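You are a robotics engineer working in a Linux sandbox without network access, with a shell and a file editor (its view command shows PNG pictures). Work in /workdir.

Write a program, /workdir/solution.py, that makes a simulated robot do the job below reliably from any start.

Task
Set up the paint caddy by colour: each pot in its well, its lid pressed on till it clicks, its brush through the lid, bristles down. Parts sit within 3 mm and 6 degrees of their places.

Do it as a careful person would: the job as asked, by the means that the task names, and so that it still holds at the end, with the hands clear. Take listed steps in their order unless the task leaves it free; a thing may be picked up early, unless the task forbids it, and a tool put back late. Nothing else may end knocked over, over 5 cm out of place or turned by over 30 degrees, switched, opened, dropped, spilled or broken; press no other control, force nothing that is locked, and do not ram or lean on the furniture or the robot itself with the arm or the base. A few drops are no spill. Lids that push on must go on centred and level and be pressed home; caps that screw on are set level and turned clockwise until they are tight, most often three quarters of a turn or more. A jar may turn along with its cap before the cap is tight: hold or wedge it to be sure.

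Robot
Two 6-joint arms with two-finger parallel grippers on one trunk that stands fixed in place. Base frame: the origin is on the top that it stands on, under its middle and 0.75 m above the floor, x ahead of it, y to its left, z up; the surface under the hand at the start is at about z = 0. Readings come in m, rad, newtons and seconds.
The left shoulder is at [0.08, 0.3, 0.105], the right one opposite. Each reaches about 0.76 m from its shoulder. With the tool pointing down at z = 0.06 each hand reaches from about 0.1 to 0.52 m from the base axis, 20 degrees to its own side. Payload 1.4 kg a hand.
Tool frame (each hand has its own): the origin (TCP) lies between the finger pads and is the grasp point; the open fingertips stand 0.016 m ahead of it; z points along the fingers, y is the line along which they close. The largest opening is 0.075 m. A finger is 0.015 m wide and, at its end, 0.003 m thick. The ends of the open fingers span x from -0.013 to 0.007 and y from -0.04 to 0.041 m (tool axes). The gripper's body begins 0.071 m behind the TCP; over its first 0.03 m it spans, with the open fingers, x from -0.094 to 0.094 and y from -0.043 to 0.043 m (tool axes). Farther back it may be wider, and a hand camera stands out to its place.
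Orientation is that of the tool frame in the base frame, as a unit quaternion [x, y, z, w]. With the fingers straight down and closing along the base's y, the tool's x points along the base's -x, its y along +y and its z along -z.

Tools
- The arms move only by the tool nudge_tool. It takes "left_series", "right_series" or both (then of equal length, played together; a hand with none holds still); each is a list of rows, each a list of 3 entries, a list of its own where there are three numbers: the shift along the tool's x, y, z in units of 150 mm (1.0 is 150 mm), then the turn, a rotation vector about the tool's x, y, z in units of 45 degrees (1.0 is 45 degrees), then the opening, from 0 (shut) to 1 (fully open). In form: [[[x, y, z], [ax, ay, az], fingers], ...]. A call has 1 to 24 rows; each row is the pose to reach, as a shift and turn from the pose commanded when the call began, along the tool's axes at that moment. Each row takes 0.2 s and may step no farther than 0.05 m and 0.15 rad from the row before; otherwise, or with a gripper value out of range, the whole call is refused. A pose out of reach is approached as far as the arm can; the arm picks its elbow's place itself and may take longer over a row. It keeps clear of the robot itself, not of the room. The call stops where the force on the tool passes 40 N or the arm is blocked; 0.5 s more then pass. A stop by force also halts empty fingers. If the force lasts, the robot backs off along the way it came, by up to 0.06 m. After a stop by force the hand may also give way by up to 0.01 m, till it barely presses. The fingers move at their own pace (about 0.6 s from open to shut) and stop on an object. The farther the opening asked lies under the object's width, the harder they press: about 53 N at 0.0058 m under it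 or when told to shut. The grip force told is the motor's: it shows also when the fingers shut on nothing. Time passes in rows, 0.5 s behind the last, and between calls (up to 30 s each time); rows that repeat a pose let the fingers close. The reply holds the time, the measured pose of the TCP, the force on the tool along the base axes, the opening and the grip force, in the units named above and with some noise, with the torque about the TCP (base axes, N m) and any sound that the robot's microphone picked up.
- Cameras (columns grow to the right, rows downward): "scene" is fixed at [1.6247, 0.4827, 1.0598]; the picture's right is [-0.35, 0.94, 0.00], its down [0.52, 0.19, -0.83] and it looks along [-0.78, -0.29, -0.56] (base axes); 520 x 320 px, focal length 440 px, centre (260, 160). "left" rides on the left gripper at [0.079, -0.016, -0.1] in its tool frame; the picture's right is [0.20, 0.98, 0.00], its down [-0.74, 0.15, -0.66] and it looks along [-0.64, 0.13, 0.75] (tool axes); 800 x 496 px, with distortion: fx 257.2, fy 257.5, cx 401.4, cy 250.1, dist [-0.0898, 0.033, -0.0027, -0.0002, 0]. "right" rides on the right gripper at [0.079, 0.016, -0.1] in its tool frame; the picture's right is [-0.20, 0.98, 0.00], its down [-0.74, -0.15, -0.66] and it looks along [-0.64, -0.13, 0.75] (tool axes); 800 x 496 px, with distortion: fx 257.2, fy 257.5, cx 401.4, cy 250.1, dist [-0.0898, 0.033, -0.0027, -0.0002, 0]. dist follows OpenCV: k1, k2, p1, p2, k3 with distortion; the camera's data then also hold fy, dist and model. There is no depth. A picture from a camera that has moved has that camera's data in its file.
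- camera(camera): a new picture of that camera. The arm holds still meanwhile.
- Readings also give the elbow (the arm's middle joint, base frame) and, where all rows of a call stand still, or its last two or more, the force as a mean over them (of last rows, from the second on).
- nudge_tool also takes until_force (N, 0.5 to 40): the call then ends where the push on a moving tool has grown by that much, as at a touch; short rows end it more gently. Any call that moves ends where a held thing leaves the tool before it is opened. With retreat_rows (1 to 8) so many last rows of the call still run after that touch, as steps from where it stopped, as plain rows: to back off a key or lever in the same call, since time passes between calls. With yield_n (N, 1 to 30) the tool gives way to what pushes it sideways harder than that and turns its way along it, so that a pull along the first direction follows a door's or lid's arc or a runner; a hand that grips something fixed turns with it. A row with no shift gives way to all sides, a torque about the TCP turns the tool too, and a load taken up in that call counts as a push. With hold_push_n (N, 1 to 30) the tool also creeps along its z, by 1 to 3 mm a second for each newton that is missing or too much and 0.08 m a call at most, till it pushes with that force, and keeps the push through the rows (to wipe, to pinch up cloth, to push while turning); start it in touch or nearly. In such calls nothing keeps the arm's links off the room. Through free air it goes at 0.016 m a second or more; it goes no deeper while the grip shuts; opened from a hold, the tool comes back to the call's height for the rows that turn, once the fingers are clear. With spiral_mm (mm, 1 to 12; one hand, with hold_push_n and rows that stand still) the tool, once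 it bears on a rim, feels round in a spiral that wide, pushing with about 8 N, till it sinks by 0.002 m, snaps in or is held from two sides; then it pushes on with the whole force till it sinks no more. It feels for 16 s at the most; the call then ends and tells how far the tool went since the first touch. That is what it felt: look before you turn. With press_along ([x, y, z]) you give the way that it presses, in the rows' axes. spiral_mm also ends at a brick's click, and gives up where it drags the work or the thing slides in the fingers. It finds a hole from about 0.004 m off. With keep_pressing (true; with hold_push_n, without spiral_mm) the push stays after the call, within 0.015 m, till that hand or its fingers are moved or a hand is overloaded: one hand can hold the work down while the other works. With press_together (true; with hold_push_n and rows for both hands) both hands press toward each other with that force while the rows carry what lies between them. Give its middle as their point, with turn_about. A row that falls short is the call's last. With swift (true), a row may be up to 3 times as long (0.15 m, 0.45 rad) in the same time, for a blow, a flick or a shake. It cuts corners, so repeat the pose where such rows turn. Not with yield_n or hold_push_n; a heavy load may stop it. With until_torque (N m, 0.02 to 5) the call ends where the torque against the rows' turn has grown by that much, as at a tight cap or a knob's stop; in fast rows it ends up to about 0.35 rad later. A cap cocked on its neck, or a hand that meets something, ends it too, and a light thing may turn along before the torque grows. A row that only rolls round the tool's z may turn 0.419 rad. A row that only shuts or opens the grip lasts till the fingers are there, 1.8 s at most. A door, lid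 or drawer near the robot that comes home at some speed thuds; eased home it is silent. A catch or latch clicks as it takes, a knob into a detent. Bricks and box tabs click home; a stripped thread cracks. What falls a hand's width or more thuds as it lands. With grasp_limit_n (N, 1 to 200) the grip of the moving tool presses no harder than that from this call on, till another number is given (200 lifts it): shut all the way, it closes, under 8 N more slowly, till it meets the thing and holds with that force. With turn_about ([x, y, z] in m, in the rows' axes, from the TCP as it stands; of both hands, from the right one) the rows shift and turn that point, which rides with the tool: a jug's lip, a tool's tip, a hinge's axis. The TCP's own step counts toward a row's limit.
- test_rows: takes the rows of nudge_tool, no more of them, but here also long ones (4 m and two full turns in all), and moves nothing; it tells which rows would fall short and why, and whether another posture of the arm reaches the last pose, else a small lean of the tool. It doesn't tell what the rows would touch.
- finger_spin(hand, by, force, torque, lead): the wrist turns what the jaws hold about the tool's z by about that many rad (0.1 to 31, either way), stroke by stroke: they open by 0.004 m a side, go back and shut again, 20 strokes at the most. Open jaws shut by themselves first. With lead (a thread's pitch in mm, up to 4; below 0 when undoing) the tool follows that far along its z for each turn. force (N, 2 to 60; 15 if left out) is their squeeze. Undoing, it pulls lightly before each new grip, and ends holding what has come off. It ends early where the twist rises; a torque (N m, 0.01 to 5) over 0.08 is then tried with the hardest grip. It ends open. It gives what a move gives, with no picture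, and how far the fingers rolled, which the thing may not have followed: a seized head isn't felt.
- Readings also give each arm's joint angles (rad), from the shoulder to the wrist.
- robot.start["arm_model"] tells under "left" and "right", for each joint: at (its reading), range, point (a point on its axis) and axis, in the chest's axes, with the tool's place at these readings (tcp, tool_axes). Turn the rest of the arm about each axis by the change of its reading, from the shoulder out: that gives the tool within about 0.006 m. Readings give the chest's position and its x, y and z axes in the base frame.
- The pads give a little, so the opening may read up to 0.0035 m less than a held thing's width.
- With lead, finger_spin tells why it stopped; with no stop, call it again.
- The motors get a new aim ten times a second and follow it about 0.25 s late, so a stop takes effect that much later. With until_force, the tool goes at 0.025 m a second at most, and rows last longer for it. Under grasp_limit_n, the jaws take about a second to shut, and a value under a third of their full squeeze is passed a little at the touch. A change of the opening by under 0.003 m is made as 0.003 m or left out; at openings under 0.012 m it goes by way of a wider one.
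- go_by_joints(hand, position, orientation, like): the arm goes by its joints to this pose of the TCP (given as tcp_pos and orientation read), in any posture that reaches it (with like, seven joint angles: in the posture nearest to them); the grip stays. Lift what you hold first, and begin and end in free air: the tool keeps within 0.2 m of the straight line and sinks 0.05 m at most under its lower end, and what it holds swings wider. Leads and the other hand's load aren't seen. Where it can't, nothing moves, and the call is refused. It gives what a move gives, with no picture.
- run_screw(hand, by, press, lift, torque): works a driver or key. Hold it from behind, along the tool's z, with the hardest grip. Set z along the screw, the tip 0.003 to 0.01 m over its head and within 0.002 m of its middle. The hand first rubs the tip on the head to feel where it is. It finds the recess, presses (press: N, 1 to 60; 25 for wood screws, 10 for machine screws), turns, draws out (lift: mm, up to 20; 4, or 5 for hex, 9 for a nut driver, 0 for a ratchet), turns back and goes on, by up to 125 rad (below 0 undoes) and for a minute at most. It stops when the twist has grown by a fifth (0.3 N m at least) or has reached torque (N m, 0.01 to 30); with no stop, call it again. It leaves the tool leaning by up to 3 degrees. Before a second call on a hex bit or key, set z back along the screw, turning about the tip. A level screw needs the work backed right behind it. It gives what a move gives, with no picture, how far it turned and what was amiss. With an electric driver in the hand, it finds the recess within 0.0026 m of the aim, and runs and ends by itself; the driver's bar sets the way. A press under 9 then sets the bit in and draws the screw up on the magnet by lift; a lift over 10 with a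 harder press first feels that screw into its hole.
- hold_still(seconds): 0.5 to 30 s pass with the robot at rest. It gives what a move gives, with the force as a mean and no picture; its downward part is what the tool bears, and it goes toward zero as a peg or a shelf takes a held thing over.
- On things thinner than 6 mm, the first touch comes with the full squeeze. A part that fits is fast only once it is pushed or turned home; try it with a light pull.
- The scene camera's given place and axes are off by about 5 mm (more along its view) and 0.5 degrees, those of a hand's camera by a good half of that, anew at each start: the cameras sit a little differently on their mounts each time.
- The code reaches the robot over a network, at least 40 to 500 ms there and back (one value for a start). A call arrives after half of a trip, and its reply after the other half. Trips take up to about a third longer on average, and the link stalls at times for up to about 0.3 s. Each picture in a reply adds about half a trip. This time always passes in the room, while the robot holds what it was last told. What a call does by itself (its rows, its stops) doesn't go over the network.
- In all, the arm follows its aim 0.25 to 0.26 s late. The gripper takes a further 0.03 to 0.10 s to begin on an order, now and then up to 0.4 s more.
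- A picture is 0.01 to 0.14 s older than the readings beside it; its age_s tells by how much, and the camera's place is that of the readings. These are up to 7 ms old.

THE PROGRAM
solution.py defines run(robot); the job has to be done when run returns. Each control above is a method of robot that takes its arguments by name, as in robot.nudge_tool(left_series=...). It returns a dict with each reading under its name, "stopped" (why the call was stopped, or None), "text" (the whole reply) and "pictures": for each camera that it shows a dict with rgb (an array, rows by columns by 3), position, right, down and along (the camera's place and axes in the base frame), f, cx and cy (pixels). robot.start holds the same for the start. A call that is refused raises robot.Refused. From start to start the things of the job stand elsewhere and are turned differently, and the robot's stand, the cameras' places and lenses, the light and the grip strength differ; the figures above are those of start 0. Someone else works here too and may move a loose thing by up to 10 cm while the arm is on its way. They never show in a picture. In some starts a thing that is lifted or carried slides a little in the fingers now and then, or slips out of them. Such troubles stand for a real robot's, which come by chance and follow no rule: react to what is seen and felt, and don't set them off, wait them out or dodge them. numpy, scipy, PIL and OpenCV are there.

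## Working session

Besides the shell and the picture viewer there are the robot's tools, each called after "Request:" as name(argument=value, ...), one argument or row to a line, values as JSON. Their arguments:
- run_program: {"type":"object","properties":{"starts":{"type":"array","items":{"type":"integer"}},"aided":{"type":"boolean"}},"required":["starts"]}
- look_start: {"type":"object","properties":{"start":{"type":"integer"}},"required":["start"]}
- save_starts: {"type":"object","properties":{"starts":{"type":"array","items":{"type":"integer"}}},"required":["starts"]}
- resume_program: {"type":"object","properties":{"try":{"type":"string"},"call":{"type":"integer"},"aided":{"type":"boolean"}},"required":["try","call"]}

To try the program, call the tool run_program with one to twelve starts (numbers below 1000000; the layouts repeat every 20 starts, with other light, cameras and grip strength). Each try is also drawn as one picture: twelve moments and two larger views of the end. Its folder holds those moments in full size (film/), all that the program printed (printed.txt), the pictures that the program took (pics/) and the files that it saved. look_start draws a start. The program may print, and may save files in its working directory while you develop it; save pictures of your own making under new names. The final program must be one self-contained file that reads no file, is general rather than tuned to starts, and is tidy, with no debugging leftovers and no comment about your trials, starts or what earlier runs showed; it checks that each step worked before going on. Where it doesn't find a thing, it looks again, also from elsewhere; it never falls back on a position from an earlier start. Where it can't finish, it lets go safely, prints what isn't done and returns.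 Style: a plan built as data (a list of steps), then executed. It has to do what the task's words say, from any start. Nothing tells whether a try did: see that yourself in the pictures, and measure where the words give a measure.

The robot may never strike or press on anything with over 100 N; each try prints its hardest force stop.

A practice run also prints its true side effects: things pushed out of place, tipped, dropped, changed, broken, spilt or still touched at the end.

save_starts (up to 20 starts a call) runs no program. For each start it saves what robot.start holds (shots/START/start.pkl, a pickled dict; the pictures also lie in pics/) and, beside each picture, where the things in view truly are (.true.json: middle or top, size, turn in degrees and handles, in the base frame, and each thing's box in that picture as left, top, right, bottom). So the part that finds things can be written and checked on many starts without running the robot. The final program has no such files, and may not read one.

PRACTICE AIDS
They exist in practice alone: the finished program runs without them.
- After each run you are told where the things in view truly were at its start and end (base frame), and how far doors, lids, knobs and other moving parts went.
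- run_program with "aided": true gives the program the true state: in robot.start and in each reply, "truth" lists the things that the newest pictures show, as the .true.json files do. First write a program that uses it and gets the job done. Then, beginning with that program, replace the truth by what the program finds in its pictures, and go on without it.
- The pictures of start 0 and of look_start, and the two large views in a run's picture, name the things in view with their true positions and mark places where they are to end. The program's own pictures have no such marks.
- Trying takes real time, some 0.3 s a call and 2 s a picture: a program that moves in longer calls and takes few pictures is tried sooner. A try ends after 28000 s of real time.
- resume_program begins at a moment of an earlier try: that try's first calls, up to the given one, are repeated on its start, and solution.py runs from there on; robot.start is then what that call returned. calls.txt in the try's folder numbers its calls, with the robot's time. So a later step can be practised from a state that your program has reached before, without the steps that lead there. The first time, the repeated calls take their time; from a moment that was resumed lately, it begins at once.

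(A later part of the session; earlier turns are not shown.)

```bash
cd /workdir; cat src/d_job.py
```

```text
# ---------------------------------------------------------------- the job

class Job:
    YAWS = np.radians(np.arange(-180, 180, 7.5))
    TILTS = np.radians(np.arange(5, 46, 5))

    def __init__(self, robot):
        self.robot, self.table = robot, Table()
        self.arms = [Arm(robot, name) for name in ("left", "right")]
        self.surveyed, self.mat, self.working, self.lookouts = False, None, None, {}
        for arm in self.arms:
            joints = arm.postures(range(-60, 101, 16), np.arange(0.14, 0.5, 0.05), [0.21], (-40, 0, 40), (-6, 14, 29))
            self.lookouts[arm] = joints[arm.clearance(joints, FULL_OPENING, Solids([POLE]), 0.17) > 0.015]

    # Getting about and looking.

    def go(self, arm, joints):
        floor = MAT + size("pot" if self.surveyed else "brush")[1]
        arm.offset = np.eye(4)
        route = arm.route(joints, self.table.solids(arm.held), floor - 0.005)
        dbg("go", arm.name, len(route), mm(arm.true(route)[:, :3, 3]).round().tolist())
        arm.follow(route)

    def park(self, arm):
        self.go(arm, arm.postures([-25], [0.27], [0.21], [0], [22])[0])

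    def travel(self, arm, joints):
        """Go there, with the other arm out of the way."""
        if self.working not in (None, arm):
            self.park(self.working)
        self.working = arm
        self.go(arm, joints)

    def travel_to(self, arm, tool):
        arm.offset = np.eye(4)
        joints, reachable = arm.solve(tool, margin=0.03)
        if not reachable:
            raise Trouble(f"the {arm.name} arm can't reach")
        self.travel(arm, joints)

    def look(self, arm):
        """Take a picture, and correct the arm's idea of its pose by it."""
        view = arm.picture()
        view.cover_fingers(arm.mount, arm.opening + 0.002 * bool(arm.held))
        if arm.held:
            arm.held.frame = arm.here @ arm.in_hand
        self.table.anchor(arm, view)
        dbg(later(view))
        return view

    def lookout(self, arms, points, used=(), weights=1.0):
        """The arm and the posture that show the most of the points, unlike the postures used so far."""
        choices = []
        for arm in arms:
            joints = self.lookouts[arm]
            near = distance(arm.true(joints)[:, None, :3, 3], points)
            worth = (arm.sees(joints, points) * (1 - near) * weights).sum(1)
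            for old in used:
                worth *= np.minimum(distance(joints, old) / 1.2, 1)
            choices.append((worth.max(), arm, joints[worth.argmax()]))
        return max(choices, key=lambda choice: choice[0])[1:]

    def sweep(self, arms, around, spread, count, used):
        """So many arms and unused postures that show the table, first around a place and then ever farther."""
        points = spots(0.03, MAT).reshape(-1, 3)
        weights = np.exp(-distance(points[:, :2], around[:2]) / spread) * (self.table.solids().distance(points) > 0)
        for _ in range(count):
            arm, joints = self.lookout(arms, points, used, weights)
            weights[arm.sees(joints, points)] *= 0.1
            used.append(joints)
            yield arm, joints

    def survey(self):
        """Look the table over, calibrate both arms on the caddy, and find the parts."""
        table, shots = self.table, []

        def shoot(arm, joints):
            self.travel(arm, joints)
            view = arm.picture()
            shots.append((arm, arm.joints, view))
            return shots[-1]

        def sight(arm, joints, view, trusting):
            view.eye = arm.true(joints) @ arm.mount
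            view.cover_fingers(arm.mount, FULL_OPENING)
            guess = table.caddy if trusting else table.spot_caddy(view)
            if guess is not None and table.sight(arm, joints, view, guess):
                table.caddy = guess if table.caddy is None else table.caddy
                table.calibrate([a for a in self.arms if a.sightings])

        for arm in self.arms:
            arm.take_up()
            heading = np.arctan2(-arm.here[1, 0], -arm.here[0, 0])
            arm.glide(pose((*arm.here[:2, 3], 0.21), pointing(heading, np.radians(26))))
        for arm in self.arms:
            ahead = arm.points[0] + (0.22, -0.08 * arm.side, 0)
            tour = [joints for _, joints in self.sweep([arm], ahead, 0.15, 4, [])]
            own = [shoot(arm, joints) for joints in sorted(tour, key=lambda joints: joints[0] * arm.side)]
            arm.mount = finger_mount([shot[2] for shot in own], arm.mount, FULL_OPENING)
            dbg("mount", mm(arm.mount[:3, 3]))
            for shot in own:
                sight(*shot, trusting=False)
        for arm in self.arms[::-1]:
            used = [shot[1] for shot in shots if shot[0] is arm]
            for count in range(7):
                if count >= 2 and len(arm.sightings) >= 3:
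                    break
                wells = carry(pose((0.35, 0, CADDY_TOP)) if table.caddy is None else table.caddy, WELLS)
                used.append(self.lookout([arm], wells, used)[1])
                sight(*shoot(arm, used[-1]), trusting=bool(arm.sightings))
        if not all(arm.sightings for arm in self.arms):
            raise Trouble("the caddy wasn't found")
        for arm, joints, view in shots:
            if not any(joints is sighting[0] for sighting in arm.sightings):
                sight(arm, joints, view, trusting=True)
        for arm, joints, view in shots:
            view.eye = arm.true(joints) @ arm.mount
        dbg("caddy", desc(table.caddy), table.layout, [mm(a.errors) for a in self.arms])
        for thing in table.parts.values():
            frame = table.search([shot[2] for shot in shots], thing, table.caddy[:3, 3], np.inf)
            if frame is not None:
                table.record(thing, frame)
        dbg([keep(shot[2]) for shot in shots])
        for thing in table.parts.values():
            self.find(thing)
        self.surveyed = True
        feet = [t.frame[:2, 3] for t in table.parts.values() if t.frame is not None and lean(t.frame) < 6]
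        corners = carry(table.caddy, np.array([(x, y, 0) for x in (-1, 1) for y in (-1, 1)]) * CADDY_HALF)
        self.mat = cv2.convexHull(np.float32(feet + list(corners[:, :2])))

    def find(self, thing):
        """Look for a part whose place isn't known, from ever new places; gives whether it is known now."""
        kin = [t.last_seen for t in self.table.parts.values() if t.kind == thing.kind and t.last_seen is not None]
        around = np.mean(kin or [self.table.caddy[:3, 3]], axis=0) if thing.last_seen is None else thing.last_seen
        spread = (0.2 if thing.last_seen is None else 0.06) * (1 + len(thing.sought_from) / 8)
        for arm, joints in self.sweep(self.arms, around, spread, 8, thing.sought_from):
            if thing.sure:
                break
            dbg("find", thing)
            self.travel(arm, joints)
            self.table.track(self.look(arm), around)
        return thing.sure

    # Choosing how.

    def rate(self, arm, thing, frames, grips, lift):
        """The costs of gripping the part at these frames in these ways."""
        force = PRESS[3] * (thing.kind == "lid" and frames[..., 2, 3].max() > CADDY_TOP)
        return arm.rate(frames @ grips, lift, GRIP_OPENING[thing.kind], self.table.solids(thing), force)

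    def rate_grips(self, arm, thing, frame, lift):
        """The least cost for each tilt of gripping the part at this frame, and the yaw that gives it."""
        costs = self.rate(arm, thing, frame, grip_on(thing.kind, self.YAWS[None], self.TILTS[:, None]), lift)
        return costs.min(1) + ((np.degrees(self.TILTS) - BEST_TILT[thing.kind]) / 18) ** 2, self.YAWS[costs.argmin(1)]

    def choose(self, thing):
        """The arm and grip for the part's next move, and where to; by way of the mat if no arm can do it all."""
        seat = self.table.seat(thing)
        picks = {arm: self.rate_grips(arm, thing, thing.frame, LIFT) for arm in self.arms}
        puts = {arm: self.rate_grips(arm, thing, pose(seat), hover(thing, seat))[0] for arm in self.arms}
        choices = []

        def offer(arm, foot, costs, extra):
            total = picks[arm][0] + costs + extra
            k = total.argmin()
            choices.append((total[k], arm, grip_on(thing.kind, picks[arm][1][k], self.TILTS[k]), foot, k))

        for arm in self.arms:
            offer(arm, seat, puts[arm], 1.5 * (arm is not self.working))
        if min(choice[0] for choice in choices) > 22 and thing.kind != "brush":
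            for first, second in itertools.product(self.arms, repeat=2):
                if np.isfinite(picks[first][0].min() + puts[second].min()):
                    for foot in self.free_spots(thing, first, second):
                        there = {arm: self.rate_grips(arm, thing, pose(foot), LIFT)[0] for arm in {first, second}}
                        offer(first, foot, there[first], (there[second] + puts[second]).min())
        cost, arm, grip, foot, k = min(choices, key=lambda choice: choice[0])
        dbg("choose", thing, desc(thing.frame), arm.name, "cost %.1f" % cost, "tilt", np.degrees(self.TILTS[k]).round(), "yaw", np.degrees(picks[arm][1][k]).round(), "relay" if foot is not seat else "", mm(foot))
        return (arm, grip, foot) if np.isfinite(cost) else None

    def free_spots(self, thing, *arms):
        """A few free places on the mat, the nearest to the arms first."""
        feet = spots(0.015, MAT).reshape(-1, 3)
        feet = feet[[cv2.pointPolygonTest(self.mat, (x, y), True) > 0 for x, y, _ in feet.tolist()]]
        feet = feet[self.table.solids().distance(feet + 0.01 * UP) > thing.radius + 0.016]
        reach = np.max([np.abs(distance(feet, arm.points[0]) - 0.33) for arm in arms], axis=0)
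        chosen = []
        for foot in feet[reach.argsort()]:
            if len(chosen) < 10 and all(distance(foot, other) > 0.035 for other in chosen):
                chosen.append(foot)
        return chosen

    # Handling.

    def lower(self, arm, goal, point, entry, tolerance, stride):
        """Lower the tool onto a goal pose, keeping a point of the hand on its plumb line.

        From entry above the goal on, it may meet something; gives how far above the goal it ends.
        """
        def off():
            return carry(arm.here, point[None])[0] - carry(goal, point[None])[0]

        def sink(height):
            arm.creep(raised(arm.here, height - off()[2]), point, -off()[:2])
            dbg("   sink %.1f" % mm(height), mm(off()), mm(step_to(arm.here, goal)[:3]), arm.force)

        free = arm.force[2]
        for _ in range(8):
            gap, askew = off()[2] - entry, np.linalg.norm(step_to(goal, arm.here)[:3])
            if arm.force[2] > free + 2 * TOUCH or askew > 0.07:
                return off()[2]
            if gap < 0.002 or (gap < 0.008 and np.linalg.norm(off()[:2]) < tolerance):
                break
            if gap > 0.012 and askew > 0.008:
                arm.creep(raised(goal, entry + gap - 0.006))
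                dbg("   turn", mm(off()), mm(step_to(arm.here, goal)[:3]), arm.force)
            else:
                sink(entry + max(0.55 * gap, 0.0015))
        free = arm.force[2]
        for _ in range(int(entry / stride) + 6):
            if off()[2] < 0.0012 or arm.force[2] > free + TOUCH:
                break
            sink(max(off()[2] - stride, 0))
        for _ in range(3):
            if np.linalg.norm(off()[:2]) > tolerance and off()[2] < 0.003:
                sink(off()[2])
        return off()[2]

    def pick(self, arm, thing, grip):
        """Grip a part and lift it."""
        entry = thing.height - GRIP_HEIGHT[thing.kind] + 0.009
        planned, arm.grip = thing.frame @ grip, GRIP_OPENING[thing.kind]
        self.travel_to(arm, raised(planned, entry + 0.028))
        if thing not in self.table.track(self.look(arm), thing.middle):
            thing.sure = False
            raise Trouble("it isn't seen where it was")
        tool = thing.frame @ grip
        change = step_to(tool, planned)
        dbg("pick", thing, desc(thing.frame), "change", mm(change), "hand off", mm(step_to(arm.here, tool)))
        room = arm.clearance(arm.solve(tool[None])[0], arm.grip, self.table.solids(thing), 0.0)[0]
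        if np.linalg.norm(change[3:]) > 0.015 or np.linalg.norm(change[:3]) > 0.05 or room < 0.002:
            raise Trouble("things have moved")
        if self.lower(arm, tool, PINCH, entry, 0.002, 0.012) > 0.004:
            raise Trouble("the fingers met something")
        in_hand = inverse(arm.here) @ thing.frame
        axis = unit(in_hand[:3, 2] * (1, 0, 1))
        held_at = carry(in_hand, UP[None] * GRIP_HEIGHT[thing.kind])[0] * (1, 0, 1)
        arm.in_hand = standing(held_at - axis * GRIP_HEIGHT[thing.kind], axis)
        arm.held, arm.jolted, thing.sure = thing, False, False
        arm.set_grip(0.0)
        self.check_grip(arm)
        if thing.kind == "brush" and self.table.on_caddy(thing.middle):
            self.draw_out(arm)
        else:
            arm.glide(raised(arm.here, LIFT))
        self.check_grip(arm)

    def draw_out(self, arm):
        """Draw the held brush out of its lid, along its own axis."""
        start, point = arm.here @ arm.in_hand, arm.in_hand[:3, 3]
        for _ in range(14):
            drawn = carry(arm.here, point[None])[0] - start[:3, 3]
            if drawn[2] < LIFT - 0.005:
                astray = drawn - start[:3, 2] * drawn[2] / start[2, 2]
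                arm.creep(pose(STRIDE["brush"] * start[:3, 2]) @ arm.here, point, -astray[:2])
                dbg("   draw", mm(drawn), mm(astray), arm.force)

    def check_grip(self, arm):
        if not arm.holding():
            raise Trouble("it isn't in the fingers")

    def line_up(self, arm, foot):
        """Bring the held part upright above a place and measure it there; gives the pose to put it down in."""
        thing, table = arm.held, self.table
        lift = hover(thing, foot)
        for _ in range(3):
            frames = pose(foot, turn(np.outer(self.YAWS, UP)))
            costs = self.rate(arm, thing, frames, inverse(arm.in_hand), lift)
            if np.isinf(costs.min()):
                raise Trouble("it can't be put there as it is held")
            frame, before = frames[costs.argmin()], arm.in_hand
            self.travel_to(arm, raised(frame, lift) @ inverse(before))
            self.check_grip(arm)
            view = self.look(arm)
            measured = table.measure_load(arm, view)
            if thing.kind == "lid" and foot[2] > MAT and not table.verify(view, table.beneath(thing)[0]):
                raise Trouble("its pot isn't in the well")
            change = step_to(arm.in_hand, before)
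            if measured and np.linalg.norm(change[:3]) < 0.1 and np.linalg.norm(change[3:]) < 0.012:
                break
        dbg("hover", thing, desc(pose(-foot) @ arm.here @ arm.in_hand), truth(thing, self.table))
        return frame

    def insert(self, arm, foot):
        """Lower the held part into a place, trying again beside it where it meets an edge."""
        thing, clicks, on_caddy = arm.held, arm.clicks, foot[2] > MAT
        entry, pause, stride = mouth(thing, foot) - foot[2], PAUSE[thing.kind] * on_caddy, STRIDE[thing.kind]
        for aside in ASIDE if on_caddy or thing.kind == "brush" else ASIDE[:2]:
            frame = self.line_up(arm, foot + aside)
            tool = frame @ inverse(arm.in_hand)
            arm.glide(raised(tool, entry + 0.024))
            self.look(arm)
            dbg("near", thing, desc(pose(-foot) @ arm.here @ arm.in_hand), truth(thing, self.table))
            left = pause + self.lower(arm, raised(tool, pause), arm.in_hand[:3, 3], entry - pause, 0.0006, stride)
            if thing.kind == "brush" and on_caddy and left < pause + 0.004:
                self.table.thread_load(arm, self.look(arm))
                dbg("pause", thing, desc(pose(-foot) @ arm.here @ arm.in_hand), truth(thing, self.table))
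                tool = pose(-aside - arm.drift) @ frame @ inverse(arm.in_hand)
                left = self.lower(arm, tool, arm.in_hand[:3, 3], 0.0, 0.0006, stride)
            dbg("left %.1f" % mm(left), thing, "BLOCKED" * int(left >= JAMMED[thing.kind]))
            self.check_grip(arm)
            if left < JAMMED[thing.kind] and (thing.kind != "lid" or not on_caddy or self.press_on(arm, clicks)):
                return
            self.lift_out(arm)
        raise Trouble("it doesn't go in")

    def lift_out(self, arm):
        """Raise the held part straight up, clear of whatever it was to go into."""
        arm.jolted = True
        arm.glide(raised(arm.here, max(HOVER[arm.held.kind] - (arm.here @ arm.in_hand)[2, 3], 0.002)))

    def press_on(self, arm, clicks):
        """Press the held lid ever harder, till the arm has heard more than so many clicks; gives whether it has."""
        top = carry(arm.in_hand, UP[None] * arm.held.height)[0]
        with suppress(Trouble):
            for force in PRESS:
                if arm.clicks > clicks:
                    break
                arm.press(top, force)
                dbg("press", force, desc(pose(-self.table.seat(arm.held)) @ arm.here @ arm.in_hand), arm.force, arm.clicks)
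            arm.press(top, 2)
        arm.held.clicked = arm.clicks > clicks
        return arm.held.clicked

    def let_go(self, arm):
        thing, arm.held = arm.held, None
        self.table.record(thing, arm.here @ arm.in_hand, sure=False)
        arm.set_grip(GRIP_OPENING[thing.kind])
        arm.glide(raised(arm.here, thing.height - GRIP_HEIGHT[thing.kind] + 0.04))

    def put(self, arm, foot):
        """Put the held part into a place, and see that it is there."""
        thing = arm.held
        self.insert(arm, foot)
        thing.placings += 1
        self.let_go(arm)
        meant = thing.frame
        if self.table.recheck(self.look(arm), thing, meant) and thing.kind == "brush" and foot[2] > MAT:
            arm.drift += 0.4 * capped((thing.frame - meant)[:3, 3] * (1, 1, 0) - arm.drift, 0.003)
            dbg("drift", mm(arm.drift), "meant", mm(meant[:3, 3] - foot), "got", mm(thing.frame[:3, 3] - foot))
        dbg("placed", thing, thing.sure, "home", self.table.home(thing), truth(thing, self.table))

    def set_down(self, arm):
        """Put a part that can't go home on the mat, or else let it go where it meets something."""
        thing = arm.held
        sleeve = self.table.sleeves.get(thing.colour) if thing.kind == "brush" else None
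        for foot in [sleeve.frame[:3, 3]] if sleeve else self.free_spots(thing, arm)[:4]:
            with suppress(Trouble, self.robot.Refused):
                if arm.held and arm.holding():
                    self.lift_out(arm)
                    self.put(arm, foot)
        if arm.held and arm.holding():
            drop = (arm.here @ arm.in_hand)[2, 3] - MAT
            with suppress(Trouble, self.robot.Refused):
                self.lower(arm, raised(arm.here, -drop), arm.in_hand[:3, 3], drop, 0.002, 0.008)
            self.let_go(arm)

    def recover(self, arm):
        """After trouble, get the hand empty, open and clear."""
        arm.shunned = np.vstack([arm.shunned, arm.joints])
        with suppress(Trouble, self.robot.Refused):
            if arm.held and arm.holding():
                self.set_down(arm)
        with suppress(Trouble, self.robot.Refused):
            if arm.held:
                thing, arm.held = arm.held, None
                self.table.record(thing, arm.here @ arm.in_hand, sure=False)
                thing.forget()
                arm.set_grip(GRIP_OPENING[thing.kind])
            arm.glide(raised(arm.here, np.clip(0.2 - arm.here[2, 3], 0.01, 0.05)))

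    # The steps.

    def set_up(self, thing):
        """Bring a part home."""
        for _ in range(6):
            if self.table.home(thing) or not all(map(self.table.home, self.table.beneath(thing))):
                return
            try:
                if not self.find(thing):
                    return
                if not (self.table.home(thing) or thing.clicked):
                    move = self.choose(thing)
                    if move is None:
                        return
                    arm, grip, foot = move
                    self.pick(arm, thing, grip)
                    self.put(arm, foot)
                    dbg(checkpoint(self))
            except (Trouble, self.robot.Refused) as trouble:
                print(f"{thing}: {trouble}")
                dbg("TROUBLE", checkpoint(self))
                self.recover(self.working)

    def inspect(self):
        """Look the caddy over, to see that all is still in its place."""
        arm, joints = self.lookout([self.working], carry(self.table.caddy, WELLS))
        self.travel(arm, joints)
        view = self.look(arm)
        for colour in COLOURS:
            pot, lid, brush = (self.table.parts[kind, colour] for kind in KINDS)
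            self.table.verify(view, brush if lid.clicked else pot)

    def plan(self):
        """All pots, then the lids, then the brushes; of each kind the far row first."""
        def order(thing):
            x, y, _ = self.table.seat(thing) - self.table.caddy[:3, 3]
            return KINDS.index(thing.kind), x < 0, y

        parts = sorted(self.table.parts.values(), key=order)
        if ONLY: parts = [p for p in parts if p.colour in ONLY]  # dbg
        return [(self.set_up, thing) for thing in parts] + [(self.inspect,)]

    def undone(self):
        if ONLY: return [str(t) for t in self.table.parts.values() if t.colour in ONLY and not self.table.home(t)]  # dbg
        return [str(thing) for thing in self.table.parts.values() if not self.table.home(thing)]


def mouth(thing, foot):
    """The height from which on a part may meet something on its way down to a place."""
    if foot[2] > MAT:
        return MOUTH[thing.kind]
    return SLEEVE_TOP if thing.kind == "brush" else MAT + 0.008


def hover(thing, foot):
    """How far above its place a part is brought before it is lowered."""
    return HOVER[thing.kind] - foot[2]


ONLY = None  # dbg


def run(robot):
    job = Job(robot)
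    try:
        job.survey()
        plan = job.plan()
        for _ in range(3):
            if job.undone():
                for action, *arguments in plan:
                    action(*arguments)
    except (Trouble, robot.Refused) as trouble:
        print(f"Stopped: {trouble}.")
    with suppress(Trouble, robot.Refused):
        job.park(job.working)
    print(f"Not done: {', '.join(job.undone())}." if job.undone() else "The caddy is set up.")
```

```bash
cd /workdir; cat src/a_base.py
```

```text
"""Set up a paint caddy by colour: each pot in its well, its lid pressed on, its brush through the lid.

The hand cameras guide everything. The caddy's six rings serve as a target that calibrates the
arms, the parts are measured by fitting their outlines, and each part is measured again in the
fingers before it goes in. Lengths are in metres, poses are 4 x 4 matrices in the base frame.
"""
import itertools
from contextlib import suppress

import cv2
import numpy as np
from scipy.linalg import block_diag
from scipy.optimize import least_squares
from scipy.sparse.csgraph import dijkstra
from scipy.spatial.transform import Rotation

KINDS = ("pot", "lid", "brush")
COLOURS = ("red", "orange", "yellow", "green", "blue", "purple")
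PLAIN, BLIND = 6, 7  # pixel labels besides the colours

# The kit. Profiles are (radius, height) from the foot up.
MAT = 0.009
CADDY_TOP = 0.037
CADDY_HALF = (0.088, 0.133, 0.0185)
WELL_PITCH = 0.088
WELLS = WELL_PITCH * np.array([(i - 0.5, j - 1, 0) for i in range(2) for j in range(3)])
SLEEVE_TOP = 0.069
PROFILES = {
    "ring": [(0.0358, 0.0)],
    "pot": [(0.0236, 0.0), (0.0246, 0.001), (0.0246, 0.0548), (0.0234, 0.056)],
    "lid": [(0.0284, 0.0), (0.0284, 0.0153), (0.0274, 0.0163)],
    "funnel": [(0.014, 0.0163)],  # its mouth, which stands out where the top of a lid shines
    "brush": [(0.0049, 0.0422), (0.0055, 0.11), (0.0051, 0.141), (0.0034, 0.1493)],  # its coloured handle
    "stub": [(0.0051, 0.0565), (0.0055, 0.11), (0.0051, 0.141), (0.0034, 0.1493)],  # what shows of it in a sleeve
    "sleeve": [(0.0105, 0.0), (0.0105, SLEEVE_TOP - MAT)],
}
PROFILES["shaft"] = PROFILES["brush"]  # without the top face, which may shine white
SEAT = {"pot": 0.017, "lid": 0.0605, "brush": 0.021}  # height of a part's foot when it is home
WAIST = 0.047  # where the lid's hole is on a brush that is home
PLAY = 0.0013  # of a brush in that hole
TIPPED = 0.0035  # a brush whose top is farther from the middle of the hole doesn't stand on its foot
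MOUTH = {"pot": CADDY_TOP, "lid": 0.073, "brush": 0.077}  # height of what it goes into
HOVER = {"pot": 0.105, "lid": 0.118, "brush": 0.118}  # height of its foot on the way there
GRIP_HEIGHT = {"pot": 0.037, "lid": 0.0115, "brush": 0.122}
GRIP_OPENING = {"pot": 0.070, "lid": 0.075, "brush": 0.034}
BEST_TILT = {"pot": 15, "lid": 15, "brush": 28}
STRIDE = {"pot": 0.006, "lid": 0.004, "brush": 0.008}  # of the steps by which it is lowered into its place
PAUSE = {"pot": 0.0, "lid": 0.002, "brush": 0.022}  # so far above its place it is pressed, or aimed once more
JAMMED = {"pot": 0.009, "lid": 0.0065, "brush": 0.012}  # stopped so far above its place, it rests on an edge
ASIDE = np.array([(0, 0, 0), (0, 0, 0), (18, 0, 0), (-9, 16, 0), (-9, -16, 0), (-22, 0, 0), (11, 19, 0),
                  (11, -19, 0)]) / 10000  # where to try then
PRESS = (15, 20, 25, 29, 32, 35)  # newtons on a lid, till it clicks
LIFT = 0.075
TOUCH = 4.5  # newtons that tell a touch from the friction of the joints
SIGHT = 0.45  # how far a hand camera sees well
NEAR = 0.13  # parts so near the work are checked in each picture
WORK_AREA = ((0.06, 0.62), (-0.66, 0.66))

# The hand, in the tool frame.
FULL_OPENING = 0.075
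PINCH = np.array([0.0, 0.0, 0.010])
FINGER_EDGES = np.array([[(7, 1.6, 15.5), (7, 6.2, -10.3)], [(7, 6.2, -10.3), (7, 22.4, -47)],
                         [(-4.5, 0, 16), (-31.8, 0, -18)]]) / 1000
FINGER_HULLS = [np.array(hull) / 1000 for hull in (
    [(7, 0, 16), (7, 2, 16), (-5, 0, 17), (7, 6.5, -10), (7, 0, -10), (-27, 0, -11)],
    [(7, 0, -10), (7, 6.5, -10), (-27, 0, -11), (7, 24, -51), (7, 24, -68), (7, 0, -68), (-50, 0, -45)])]
FINGER_BALLS = np.array([
    (2, 2, 12, 4.5), (-2, 2, 5, 7), (-6, 2, -5, 10), (1, 4, -15, 6), (-16, 3, -16, 10), (-2, 7, -27, 9),
    (-24, 6, -28, 11), (-3, 11, -40, 11), (-22, 10, -40, 12), (-42, 8, -44, 11), (-4, 12, -55, 12),
    (-25, 12, -57, 13), (-48, 12, -57, 13), (-70, 12, -60, 12), (-85, 12, -63, 9)]) / 1000
BODY_BALLS = np.array([(x, y, -85, 20) for x in (-75, -45, -12) for y in (-30, 0, 30)]
                      + [(-45, 0, z, 34) for z in (-115, -150, -185)]) / 1000

# Spreads of a turn and a shift.
LOOSE = np.repeat([0.1, 0.05], 3)
SLACK = np.repeat([0.004, 0.001], 3)
FREE = np.repeat([0.15, 0.01], 3)
STANDING = np.array([0.002, 0.002, 0.002, 0.01, 0.01, 0.0015])
SLEEVED = np.array([0.002, 0.002, 0.002, 0.01, 0.01, 0.0002])
SEATED = {"pot": np.array([0.002, 0.002, 0.002, 0.001, 0.001, 0.0005]),
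          "lid": np.array([0.002, 0.002, 0.002, 0.002, 0.002, 0.0003]),
          "brush": np.array([0.06, 0.06, 0.002, 0.001, 0.001, 0.0005])}
LEANS = np.array(list(itertools.product(np.linspace(-0.36, 0.36, 19), np.linspace(-0.36, 0.36, 19), [0])))
PINCHED = np.array([0.01, 0.1, 0.01, 0.003, 0.001, 0.003])
STEADY = np.array([0.01, 0.005, 0.01, 0.0012, 0.001, 0.0025])  # a held brush that hasn't met anything
SWELL = 0.3  # pixels by which an outline may seem too wide or too narrow

UP = np.array([0.0, 0.0, 1.0])


class Trouble(Exception):
    """A step did not go as meant."""


# ---------------------------------------------------------------- geometry

def unit(v):
    return v / np.maximum(np.linalg.norm(v, axis=-1, keepdims=True), 1e-12)


def capped(v, length):
    return unit(v) * min(np.linalg.norm(v), length)


def dot(a, b):
    return (a * b).sum(-1)


def turn(vector):
    vector = np.asarray(vector, float)
    return Rotation.from_rotvec(vector.reshape(-1, 3)).as_matrix().reshape(vector.shape + (3,))


def pose(position=(0, 0, 0), rotation=np.eye(3)):
    position = np.asarray(position, float)
    result = np.zeros(np.broadcast_shapes(position.shape[:-1], rotation.shape[:-2]) + (4, 4))
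    result[..., :3, :3], result[..., :3, 3], result[..., 3, 3] = rotation, position, 1
    return result


def inverse(frame):
    back = np.swapaxes(frame[..., :3, :3], -1, -2)
    return pose(-dot(back, frame[..., None, :3, 3]), back)


def carry(frame, points):
    """Points (n, 3) given in a frame, or in many frames, in the base frame."""
    return points @ np.swapaxes(frame[..., :3, :3], -1, -2) + frame[..., None, :3, 3]


def moved(frame, step):
    """The frame turned by step[:3] about its origin and shifted by step[3:]."""
    return pose(frame[..., :3, 3] + step[..., 3:], turn(step[..., :3]) @ frame[..., :3, :3])


def step_to(goal, frame):
    """The step for which moved(frame, step) is the goal."""
    spin = goal[..., :3, :3] @ np.swapaxes(frame[..., :3, :3], -1, -2)
    vector = Rotation.from_matrix(spin.reshape(-1, 3, 3)).as_rotvec().reshape(spin.shape[:-1])
    return np.concatenate([vector, goal[..., :3, 3] - frame[..., :3, 3]], -1)


def raised(frame, height):
    return pose(np.multiply.outer(height, UP)) @ frame


def standing(foot, axis=UP):
    """The pose of a round thing from its foot and axis."""
    axis = np.asarray(axis, float)
    about = unit(np.cross(UP, axis) + [1e-9, 0, 0])
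    return pose(foot, turn(about * np.arccos(np.clip(axis[..., 2:], -1, 1))))


def pointing(yaw, tilt):
    """The tool pointing down, its fingers tilted away from its camera toward the heading yaw."""
    return turn(np.multiply.outer(yaw, UP)) @ turn(np.multiply.outer(tilt, [0, -1, 0])) @ np.diag([-1.0, 1, -1])


def backed(tool, distance):
    """The tool drawn back as straight up as it can go without moving across its fingers."""
    across = tool[..., :3, 1]
    return pose(unit(UP - across * across[..., 2:]) * np.asarray(distance)[..., None]) @ tool


def grip_on(kind, yaw, tilt):
    """The tool's pose in the frame of a part that it grips."""
    return pose(UP * GRIP_HEIGHT[kind], pointing(yaw, tilt)) @ pose(-PINCH)


def spots(cell, height):
    """A grid over the work area."""
    return np.stack(np.meshgrid(*(np.arange(*span, cell) for span in WORK_AREA), [height], indexing="ij"), -1)[:, :, 0]


def distance(a, b):
    return np.linalg.norm(a - b, axis=-1)


def lean(frame):
    return np.degrees(np.arccos(np.clip(frame[..., 2, 2], -1, 1)))


def size(kind):
    """Radius and height."""
    return np.max(PROFILES[kind], axis=0)


POLE = (pose((0, 0, 0.5)), (0.05, 0.05, 0.5), True)  # the robot's trunk
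FOOT_HALF = (0.042, 0.106, 0.067)  # the room that the robot keeps free round the foot of an arm


class Thing:
    """A round thing; its frame lies in the middle of its foot, with z along its axis."""

    def __init__(self, kind, colour=None, frame=None):
        self.kind, self.colour, self.frame = kind, colour, frame
        self.radius, self.height = size(kind)
        self.sure = False  # whether a picture has shown it at its frame
        self.clicked, self.last_seen, self.placings = False, None, 0
        self.sought_from = []  # the postures from which it has been looked for since it was last seen

    def __str__(self):
        return f"{self.colour} {self.kind}"

    @property
    def middle(self):
        return self.frame[:3, 3] + self.frame[:3, 2] * self.height / 2

    def forget(self):
        self.frame, self.sure = None, False

    def solid(self):
        return pose(self.middle, self.frame[:3, :3]), (self.radius, self.radius, max(self.height / 2, 0.001)), True

    def balls(self):
        """Balls (x, y, z, radius) that fill its outside, in its own frame."""
        small = min(self.radius, 0.006)
        angles = np.linspace(0, 2 * np.pi, 12 if self.radius > small else 1, endpoint=False)
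        heights = np.linspace(small, self.height - small, int(self.height / 0.014) + 1)
        ring = self.radius - small
        return np.array([(ring * np.cos(a), ring * np.sin(a), z, small) for a in angles for z in heights])


class Solids:
    """Cylinders and boxes, each given as (frame, half sizes, whether it is round).

    Those that are alike have the colour of what is looked for, so that they hide it even from behind.
    """

    def __init__(self, solids, alike=()):
        self.alike = np.array([False] * len(solids) + [True] * len(alike))[:, None]
        solids = [*solids, *alike]
        self.into = inverse(np.array([s[0] for s in solids]))
        self.half = np.array([s[1] for s in solids], float)[:, None]
        self.round = np.array([s[2] for s in solids])[:, None]

    def distance(self, points):
        local = carry(self.into, points.reshape(-1, 3))
        over = np.abs(local) - self.half
        x = np.where(self.round, np.hypot(local[..., 0], local[..., 1]) - self.half[..., 0], over[..., 0])
        y, z = np.where(self.round, -1.0, over[..., 1]), over[..., 2]
        outside = np.sqrt(np.maximum(x, 0) ** 2 + np.maximum(y, 0) ** 2 + np.maximum(z, 0) ** 2)
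        inside = np.minimum(np.maximum(np.maximum(x, y), z), 0)
        return (outside + inside).min(0).reshape(points.shape[:-1])

    def hide(self, eye, points):
        """Which of the points a solid hides from the eye."""
        start = carry(self.into, eye[None])
        ray = carry(self.into, points) - start + 1e-12
        half = self.half + [0.002, 0.002, 0.0]
        ends = np.stack([(-half - start) / ray, (half - start) / ray])
        enter, leave = ends.min(0).max(-1), ends.max(0).min(-1)
        a, b = dot(ray[..., :2], ray[..., :2]), dot(ray[..., :2], start[..., :2])
        square = b * b - a * (dot(start[..., :2], start[..., :2]) - half[..., 0] ** 2)
        root = np.sqrt(np.maximum(square, 0))
        enter = np.where(self.round, np.maximum(enter, (-b - root) / a), enter)
        leave = np.where(self.round, np.minimum(leave, (-b + root) / a), leave)
        return ((enter < leave) & (leave > 0) & ((leave < 0.99) | self.alike)).any(0)


def outline(kind, frames, eye, count):
    """The outline of a round thing at each of the frames as seen from the eye.

    Gives points, their outward directions across the view, and which of them are on the outline.
    """
    profile = np.array(PROFILES[kind])
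    along = np.diff(profile, axis=0)
    faces = np.vstack([(0, -1), unit(np.c_[along[:, 1], -along[:, 0]]), (0, kind != "shaft")])
    seen_from = carry(inverse(frames), eye[None])
    angles = np.linspace(0, 2 * np.pi, count, endpoint=False)
    radial = np.c_[np.cos(angles), np.sin(angles), np.zeros(count)]
    points, normals, valid = [], [], []
    for i, (radius, height) in enumerate(profile):
        circle = radial * radius + UP * height
        sight = seen_from - circle
        below, above = (dot(sight, radial * face[0] + UP * face[1]) > 0 for face in faces[i:i + 2])
        normal = unit(np.cross(np.cross(UP, radial), sight))
        inner = profile[:, 1].mean() * UP - circle
        points.append(np.broadcast_to(circle, sight.shape))
        normals.append(-normal * np.sign(dot(normal, inner))[..., None])
        valid.append(below != above)
    for start, run, face in zip(profile, along, faces[1:]):
        share = (np.arange(int(run[1] * count * 4)) + 0.5) / max(int(run[1] * count * 4), 1)
        cosine = (start[0] - face[1] * (seen_from[..., 2] - start[1]) / face[0]) / np.hypot(
            seen_from[..., 0], seen_from[..., 1])
        for side in (-1, 1):
            angle = np.arctan2(seen_from[..., 1], seen_from[..., 0]) + side * np.arccos(np.clip(cosine, -1, 1))
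            out = np.stack([np.cos(angle), np.sin(angle), 0 * angle], -1)
            line = out * (start[0] + share * run[0])[:, None] + UP * (start[1] + share * run[1])[:, None]
            points.append(line)
            normals.append(np.broadcast_to(out * face[0] + UP * face[1], line.shape))
            valid.append(np.broadcast_to(np.abs(cosine) < 1, line.shape[:-1]))
    points, normals, valid = (np.concatenate(part, 1) for part in (points, normals, valid))
    return carry(frames, points), normals @ np.swapaxes(frames[:, :3, :3], 1, 2), valid
```

```bash
cd /workdir; cat src/b_vision.py; cat dev/t_over.py; cat dev/ed.py; ls dev tries 2>/dev/null | head -120
```

```text
# ---------------------------------------------------------------- seeing

def camera_pose(picture):
    axes = np.transpose([picture["right"], picture["down"], picture["along"]])
    return pose(picture["position"], Rotation.from_matrix(axes).as_matrix())


def colour_labels(image):
    hue, strength, light = cv2.split(cv2.cvtColor(cv2.GaussianBlur(image, (0, 0), 0.7) / 255, cv2.COLOR_RGB2HSV))
    hue = np.where(hue > 330, hue - 360, hue)
    orange = ((hue < 26) & (strength > 0.33)) | ((hue < 33) & (strength > 0.68) & (light > 0.85))
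    yellow = (hue > 38) & (hue < 75) & (strength > np.where(hue > 46, 0.33, 0.55))
    tests = [(hue < 9) & (strength > 0.3), (hue > 10) & orange, yellow,
             (hue > 95) & (hue < 165) & (strength > 0.2), (hue > 200) & (hue < 240) & (strength > 0.25),
             (hue > 248) & (hue < 305) & (strength > 0.18)]
    return np.select([test & (light > 0.04) for test in tests], range(6), PLAIN).astype(np.uint8)


class Fit:
    """The motion that brings a model onto the picture, its covariance, and how well the model then matches."""

    def __init__(self, motion, doubt, matched, visible, total):
        self.motion, self.doubt, self.matched = motion, doubt, matched
        self.support = matched / max(visible, 1)
        self.coverage = visible / max(total, 1)

    def good(self, support=0.7, coverage=0.35):
        return self.support >= support and self.coverage >= coverage and self.matched >= 20


class View:
    """A picture from a hand camera; eye is the camera's pose."""

    def __init__(self, picture, eye):
        rgb = picture["rgb"].astype(np.float32)
        rows, columns = rgb.shape[:2]
        gripper = rgb[int(0.81 * rows):int(0.95 * rows), int(0.4 * columns):int(0.6 * columns)]
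        grey = gripper.mean((0, 1)) * (0.96, 1, 0.975)
        self.image = rgb * (grey[1] / grey).astype(np.float32)
        self.labels = colour_labels(self.image)
        clipped = (cv2.GaussianBlur(rgb, (0, 0), 0.7) > 240).sum(2)
        pale = self.image.min(2) > 0.7 * self.image.max(2)
        self.glare = clipped > pale  # overexposed: it may be of any colour
        self.labels[:2] = self.labels[-2:] = self.labels[:, :2] = self.labels[:, -2:] = BLIND
        self.focal = np.array([picture["f"], picture.get("fy", picture["f"])])
        self.centre = np.array([picture["cx"], picture["cy"]])
        self.distortion = picture.get("dist", np.zeros(5))
        self.eye, self.anchored = eye, False

    def pixels(self, points, eye=None):
        eye = self.eye if eye is None else eye
        local = (points - eye[:3, 3]) @ eye[:3, :3]
        flat = np.clip(local[..., :2] / np.maximum(local[..., 2:], 1e-6), -4, 4)
        flat[local[..., 2] < 0.01] = 4
        x, y = flat[..., 0], flat[..., 1]
        k1, k2, p1, p2, k3 = self.distortion
        r = x * x + y * y
        skew = np.stack([2 * p1 * x * y + p2 * (r + 2 * x * x), p1 * (r + 2 * y * y) + 2 * p2 * x * y], -1)
        return (flat * (1 + r * (k1 + r * (k2 + r * k3)))[..., None] + skew) * self.focal + self.centre

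    def label_at(self, pixels):
        """The pixels' labels, and whether they glare."""
        at = np.clip(np.rint(pixels), 0, np.array(self.labels.shape[::-1]) - 1).astype(int)
        labels = self.labels[at[..., 1], at[..., 0]]
        return labels, self.glare[at[..., 1], at[..., 0]] & (labels != BLIND)

    def cover_fingers(self, mount, opening):
        for hull in FINGER_HULLS:
            pair = [(hull + [0, opening / 2, 0]) * [1, side, 1] for side in (-1, 1)]
            for corners in pair if opening > 0.02 else [np.vstack(pair)]:  # a narrow gap lies in deep shade
                shape = cv2.convexHull(np.rint(self.pixels(corners, mount)).astype(np.int32))
                cv2.fillConvexPoly(self.labels, shape, BLIND)
                cv2.polylines(self.labels, [shape], True, BLIND, 3)
        self.labels[int(0.75 * len(self.labels)):] = BLIND

    def edges(self, pixels, normals, colours, window):
        """How far along each normal the colour ends, whether it does, and whether that can be told."""
        offsets = np.arange(-window - 2, window + 2.01, 0.5)
        line = (pixels[:, None] + offsets[:, None] * normals[:, None]).astype(np.float32)
        values = cv2.remap(self.image, line[..., 0], line[..., 1], cv2.INTER_LINEAR)
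        labels, glare = self.label_at(line)
        own = labels == colours[:, None]
        hue = unit((values * own[..., None]).sum(1, keepdims=True))
        values = values - 0.7 * hue * dot(values, hue)[..., None]  # shading counts less than a change of colour
        slope = np.linalg.norm(values[:, 6:-2] - values[:, 2:-6], axis=2)
        ends = (own | glare)[:, :-8] & ~own[:, 8:] & (labels[:, 8:] != BLIND)
        score = slope * ends * np.where(glare[:, 8:], 0.15, 1)
        rows, best = np.arange(len(pixels)), np.clip(score.argmax(1), 2, slope.shape[1] - 3)
        best += np.stack([slope[rows, best + k] for k in (-1, 0, 1)]).argmax(0) - 1
        before, peak, after = (slope[rows, best + k] for k in (-1, 0, 1))
        fine = np.clip((after - before) / (2 * np.maximum(2 * peak - before - after, 1e-6)), -1, 1)
        inside, outside = len(offsets) // 2 - 5, len(offsets) // 2 + 5
        telling = (own | (labels == PLAIN) & ~glare)[:, inside] & (~own & (labels != BLIND))[:, outside]
        return offsets[4:-4][best] + 0.5 * fine, score.max(1) > 2, telling

    def align(self, things, pivot, spread, solids, windows=(10, 5, 3, 3), above=-1.0):
        """Fit the outlines of rigidly joined things, which may turn and shift by about spread in the frame pivot."""
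        axes = block_diag(pivot[:3, :3], pivot[:3, :3], 1)
        values, prior = np.zeros(7), axes @ np.diag(np.r_[spread, SWELL] ** -2.0) @ axes.T
        step, swell = values[:6], values[6:]
        about, eye = pose(pivot[:3, 3]), self.eye[:3, 3]
        for window in windows:
            motion = moved(about, step) @ inverse(about)
            parts = [outline(t.kind, (motion @ t.frame)[None], eye, 64) for t in things]
            points, outward = (np.concatenate([part[k][part[2]] for part in parts]) for k in (0, 1))
            colours = np.concatenate([np.full(p[2].sum(), COLOURS.index(t.colour)) for p, t in zip(parts, things)])
            points = carry(inverse(motion), points)
            total = (points[:, 2] > above).sum()
            keep = ~solids.hide(eye, points) & (points[:, 2] > above)
            points, outward, colours = points[keep], outward[keep], colours[keep]
            if len(points) < 8:
                return Fit(np.eye(4), np.eye(6), 0, 0, 1)
            now = carry(motion, points)
            start, tangent = self.pixels(now), unit(np.cross(outward, now - eye))
            normals = unit(self.pixels(now + 1e-4 * tangent) - start)[:, ::-1] * (1, -1)
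            normals *= np.sign(dot(normals, self.pixels(now + 1e-4 * outward) - start))[:, None]
            offsets, found, telling = self.edges(start, normals, colours, window)
            for _ in range(4):
                now = carry(moved(about, step) @ inverse(about), points)
                here = self.pixels(now)
                miss = offsets - dot(here - start, normals) - swell
                slope = np.stack([dot(self.pixels(now + e) - here, normals) for e in 1e-5 * np.eye(3)], 1) / 1e-5
                jacobian = np.c_[np.cross(now - pivot[:3, 3] - step[3:], slope), slope, np.ones(len(now))]
                weight = found / (1 + (miss / (0.2 * window)) ** 2)
                information = jacobian.T @ (jacobian * weight[:, None])
                values += np.linalg.solve(information + prior, jacobian.T @ (weight * miss) - prior @ values)
        matched = found & (np.abs(miss) < 1.2)
        self.drawn = getattr(self, "drawn", []) + [(here, matched, telling | matched)]  # dbg
        self.swell = swell[0]  # dbg
        doubt = np.linalg.inv(information + prior)[:6, :6]
        return Fit(moved(about, step) @ inverse(about), doubt, matched.sum(), (telling | matched).sum(), total)

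    def votes(self, kind, colour, frames, above=-1.0):
        """For each frame, from -1 to 1, how well the colour's pixels agree with the thing being there."""
        points, outward, valid = outline(kind, frames, self.eye[:3, 3], 16)
        valid = valid & (points[..., 2] > above)
        (inside, glare), (outside, _) = (self.label_at(self.pixels(points + d * outward)) for d in (-0.003, 0.003))
        own = COLOURS.index(colour)
        agree = (inside == own) & (outside != own) & (outside != BLIND)
        return ((agree & valid).sum(1) - ((inside == PLAIN) & ~glare & valid).sum(1)) / np.maximum(valid.sum(1), 1)

    def ring_grids(self):
        """Sets of six discs, one of each colour, that lie as the wells do; the likeliest first."""
        cell = 0.004
        grid = spots(cell, CADDY_TOP)
        labels = self.label_at(self.pixels(grid))[0]
        radius = np.hypot(*np.mgrid[-14:15, -14:15]) * cell
        disc, rim = radius < 0.032, (radius > 0.042) & (radius < 0.054)
        kernel = (disc / disc.sum() - rim / rim.sum()).astype(np.float32)
        discs = []
        for own in range(6):
            match = cv2.filter2D((labels == own).astype(np.float32), -1, kernel, borderType=cv2.BORDER_CONSTANT)
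            for _ in range(3):
                _, best, _, (column, row) = cv2.minMaxLoc(match)
                if best > 0.5:
                    discs.append((own, grid[row, column]))
                cv2.circle(match, (column, row), 12, 0, -1)
        grids = []
        for (_, a), (_, b), (_, c) in itertools.permutations(discs, 3):
            along, across = b - a, c - a
            lengths = np.linalg.norm([along, across], axis=1)
            if np.abs(lengths - WELL_PITCH).max() > 0.028 or np.cross(across, along)[2] < 0.85 * lengths.prod():
                continue
            wanted = np.array([a + i * across + j * along for i in range(2) for j in range(3)])
            misses = np.linalg.norm(wanted[:, None] - np.array([d[1] for d in discs]), axis=2)
            chosen = [discs[k] for k in misses.argmin(1)]
            if misses.min(1).max() < 0.028 and len({d[0] for d in chosen}) == 6:
                grids.append((misses.min(1).sum(), chosen))
        return [chosen for _, chosen in sorted(grids, key=lambda g: g[0])]


def finger_mount(views, mount, opening):
    """The camera's pose on the hand, shifted till the fingers' edges lie where the pictures show them."""
    share = np.linspace(0.08, 0.92, 12)[:, None]
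    points = np.concatenate([(a + share * (b - a) + [0, opening / 2, 0]) * [1, side, 1]
                             for side in (-1, 1) for a, b in FINGER_EDGES])
    runs = np.diff(views[0].pixels(points, mount).reshape(6, 12, 2)[:, ::11], axis=1)
    normals = np.repeat(unit(runs[:, 0, ::-1] * (1, -1)), 12, axis=0)
    images = [cv2.GaussianBlur(np.log(view.image + 20), (0, 0), 1.0) for view in views]
    best = np.zeros(3)
    for reach, fine in (((8, 8, 16), 1.0), ((1, 1, 2), 0.25)):
        steps = np.meshgrid(*(np.arange(-r, r + 0.01, fine * r / reach[0]) for r in reach))
        shifts = best + np.stack(steps, -1).reshape(-1, 3) / 1000 @ mount[:3, :3].T
        at = views[0].pixels(points - shifts[:, None], mount)
        score = 0
        for image in images:
            sides = [(at + d * normals).astype(np.float32) for d in (-1, 1)]
            one, other = (cv2.remap(image, s[..., 0], s[..., 1], cv2.INTER_LINEAR) for s in sides)
            score = score + np.sqrt(np.linalg.norm(one - other, axis=2)).mean(1)
        best = shifts[np.argmax(score)]
    return pose(best) @ mount

"""Brush offsets measured in the last picture of the final-build tries, against the truth (mm from nominal wells)."""
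import sys,glob,json,numpy as np,cv2
exec(compile(open('/tmp/final_021.py').read(),'final','exec'))
N=(np.nan,np.nan)
TR={400:[(1,-1),(1,0),(0,0),(1,1),(0,0),(-1,0)],401:[(0,1),(2,1),(1,-1),(0,0),(-1,-2),(0,-1)],402:[(1,1),(1,0),(2,-1),(-2,1),(0,0),(0,1)],
403:[(1,1),(0,-2),(1,-1),(0,1),(0,0),(-1,0)],404:[(-1,2),(0,1),(1,-1),(2,1),(1,-2),(2,0)],405:[(-2,-1),(0,-1),(0,-1),(-2,-1),(-2,-1),(0,-1)],
406:[(1,1),(1,0),(2,0),(0,2),(-1,0),(0,0)],407:[(-1,2),(1,0),(1,-1),(1,1),(2,1),(1,0)],408:[(0,1),(1,0),(0,0),(0,2),(0,-1),(1,-1)],
409:[(0,-1),(2,2),(1,0),(-1,2),(-1,0),(0,0)],410:[(0,1),(-1,-1),(1,-1),(-2,2),(-1,-1),(0,-1)],411:[(0,0),(-1,0),(2,-1),(1,0),(1,2),(0,0)],
412:[(0,1),(1,0),(1,-1),(0,2),(-1,-1),(0,0)],413:[(0,-1),(0,0),(1,-1),(-1,0),(-2,0),(-2,0)],414:[(0,-1),(1,-1),(0,-1),(0,1),(1,0),(0,0)],
415:[(1,0),(-1,-1),(1,-2),(0,0),(0,0),(-1,0)],416:[(-1,-1),(0,-1),(0,-1),(1,2),(0,1),(0,1)],417:[(1,0),(0,-1),(0,-1),(2,1),(0,-1),(0,0)],
418:[(-1,-1),(1,-2),(0,-1),(1,0),(-1,0),(0,0)],419:[(1,2),(1,-1),(2,-1),(1,0),N,N],423:[(0,0),(-1,-1),(0,-1),(0,0),(-3,-1),(-3,-1)],
425:[(0,1),(-1,-2),(0,-1),(0,0),(-1,-1),(0,-1)],436:[(1,1),(0,-1),(1,-1),(0,0),(0,1),(1,-1)],438:[(0,-1),(0,-2),(0,-2),(2,1),(3,-1),(0,0)],
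200:[(0,1),(0,1),(-1,1),(1,2),(1,0),(1,0)],203:[(1,0),(0,0),(1,-1),(0,0),(0,0),(-1,-1)],215:[(0,0),(-1,-1),(1,0),(-2,-1),N,N],
218:[(0,-2),(0,0),(0,-1),(0,0),(1,0),(1,0)],58:[(-1,-1),(0,-2),(-1,0),(0,1),(-1,0),(0,0)],39:[(2,0),(0,-1),(1,-1),(-1,1),(1,-1),(1,-1)],
1211:[(-1,0),(1,1),(0,-1),(0,1),(-1,-2),(-1,0)],2718:[(0,-3),(1,-2),(2,-2),(-1,-1),(2,-1),(0,0)],5305:[(-1,1),(0,0),(1,0),(0,1),(-1,0),(0,-1)],
31410:[(1,1),(2,1),(2,0),(-1,0),(1,-1),(0,-1)],64007:[(0,2),(-1,0),(0,-1),(1,0),N,N],90213:[(0,-1),(0,-2),(-1,-2),(0,0),(-1,-2),(-2,-2)]}
YC={0:-25,12:-25,2:25,4:25,10:25,3:-125,13:-125,5:-175,18:125}
rows=[]
for st,tr in TR.items():
    d=glob.glob(f'/workdir/runs/02[123]_start{st}')[0]
    f=sorted(glob.glob(d+'/pics/*_right.png')+glob.glob(d+'/pics/*_left.png'),key=lambda p:int(p.split('/')[-1].split('_')[0]))[-1]
    p=json.load(open(f[:-4]+'.json')); p['rgb']=cv2.imread(f)[...,::-1]
    v=View(p,camera_pose(p)); side=1 if 'left' in f else -1
    T=Table(); lay=st%20; T.layout=['purple','blue','green','yellow','orange','red']
    T.caddy=pose((.26 if lay==18 else .39,YC.get(lay,-75)/1000,CADDY_TOP),turn(UP*np.pi*(lay==18)))
    for t in T.parts.values(): t.clicked=t.kind=='lid'; T.record(t,pose(T.seat(t)))
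    dark=(v.image.max(2)<75)&(v.labels==PLAIN); dark[:200]=0; v.labels[cv2.dilate(dark.astype(np.uint8),np.ones((3,3)))>0]=BLIND
    lids=[t for t in T.parts.values() if t.kind=='lid']
    eye0=v.eye.copy(); best=None
    for sh in [(x,y,0) for x in (-.02,-.01,0,.01,.02) for y in (-.01,0,.01)]:
        v.eye=pose(sh)@eye0
        fit=v.align(T.landmarks(),T.caddy,LOOSE/3,T.solids())
        if best is None or fit.matched>best[0]: best=fit.matched,inverse(fit.motion)@v.eye
    v.eye=best[1]
    for _ in range(3):
        fit=v.align(T.landmarks(),T.caddy,LOOSE/5,T.solids(),(3,3)); v.eye=inverse(fit.motion)@v.eye
        if 'lids' in sys.argv:
            for t in lids:
                fr,ft=T.settle(v,t,pose(T.seat(t)))
                if ft.good(.6,.3): T.record(t,fr)
    if 'rings' in sys.argv:
        fit=v.align(T.rings(T.caddy),T.caddy,SLACK*3,T.solids(),(3,3)); v.eye=inverse(fit.motion)@v.eye
    for c,t in zip(COLOURS,tr):
        b=T.parts['brush',c]; seat=T.seat(b); fr,ft=T.settle(v,b,pose(seat))
        est=(Thing('brush',frame=fr).middle-seat)[:2]*1000; t=np.array(t)+(np.array([.6,.5]) if lay in(3,13,5) else 0)
        dep=unit((seat-v.eye[:3,3])[:2]); lat=dep[::-1]*(-1,1)
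        rows.append((st,COLOURS.index(c),est@lat,t@lat,est@dep,t@dep,ft.good(.6,.4),lean(fr),ft.support,ft.coverage,ft.matched,distance(seat[:2],v.eye[:2,3])))
a=np.array(rows,float); np.save('/tmp/over_%s.npy'%'_'.join(sys.argv[1:]),a); k=(a[:,6]>0)&~np.isnan(a[:,3])
print('usable',k.sum(),'of',len(a),'lateral err',(a[k,2]-a[k,3]).mean().round(2),(a[k,2]-a[k,3]).std().round(2),'truth sd',a[k,3].std().round(2),'depth err',(a[k,4]-a[k,5]).mean().round(2),(a[k,4]-a[k,5]).std().round(2),'truth sd',a[k,5].std().round(2),'lean',np.percentile(a[k,7],[50,90,100]).round(1))
for c in range(6):
    j=k&(a[:,1]==c); print(COLOURS[c],j.sum(),(a[j,2]-a[j,3]).mean().round(2),(a[j,2]-a[j,3]).std().round(2),end=' | ')
print(); np.set_printoptions(suppress=True,linewidth=150)
e=a[:,2]-a[:,3]; print('robust sd',(1.48*np.median(abs(e[k]))).round(2)); print(a[k&(abs(e)>1)].round(2)); print(a[k&(abs(a[:,3])>1.9)].round(2))
def sub(f,a,b,n=1):
    s=open(f).read(); assert s.count(a)>=1,(f,a); open(f,'w').write(s.replace(a,b,n))
def cut(f,a,b,new):
    s=open(f).read(); i=s.index(a); j=s.index(b,i) if b else len(s); open(f,'w').write(s[:i]+new+s[j:])
A,B,C,T,J=['/workdir/src/'+f for f in ['a_base.py','b_vision.py','c_arm.py','c2_table.py','d_job.py']]
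dev:
build.py
cal1.py
cal2.pkl
cal2.py
cal3.py
ed.py
ends.py
ends015.py
geo.py
kin.py
lag.py
lib.py
lint.py
mock.py
mocks.sh
mount.py
mount2.py
replay.py
shim.py
show.py
stiff.py
strip.py
sum.sh
t_arm.py
t_bias.py
t_bias2.py
t_budget.py
t_chain.py
t_err.py
t_false.py
t_final.py
t_fit.py
t_held.py
t_held2.py
t_held3.py
t_held4.py
t_held5.py
t_lean.py
t_lid.py
t_map.py
t_meas.py
t_o.py
t_ov.py
t_ov2.py
t_over.py
t_pick.py
t_plan.py
t_reg.py
t_release.py
t_seat.py
t_seat2.py
t_self.py
t_self2.py
t_shape.py
t_sheen.py
t_slide.py
t_spot.py
t_stage.py
t_survey.py
t_tip.py
t_tip2.py
t_trace.py
t_verify.py
t_vis.py
t_wells.py
t_y.py
t_y2.py
v.py
x_lid.py
x_self.py
```

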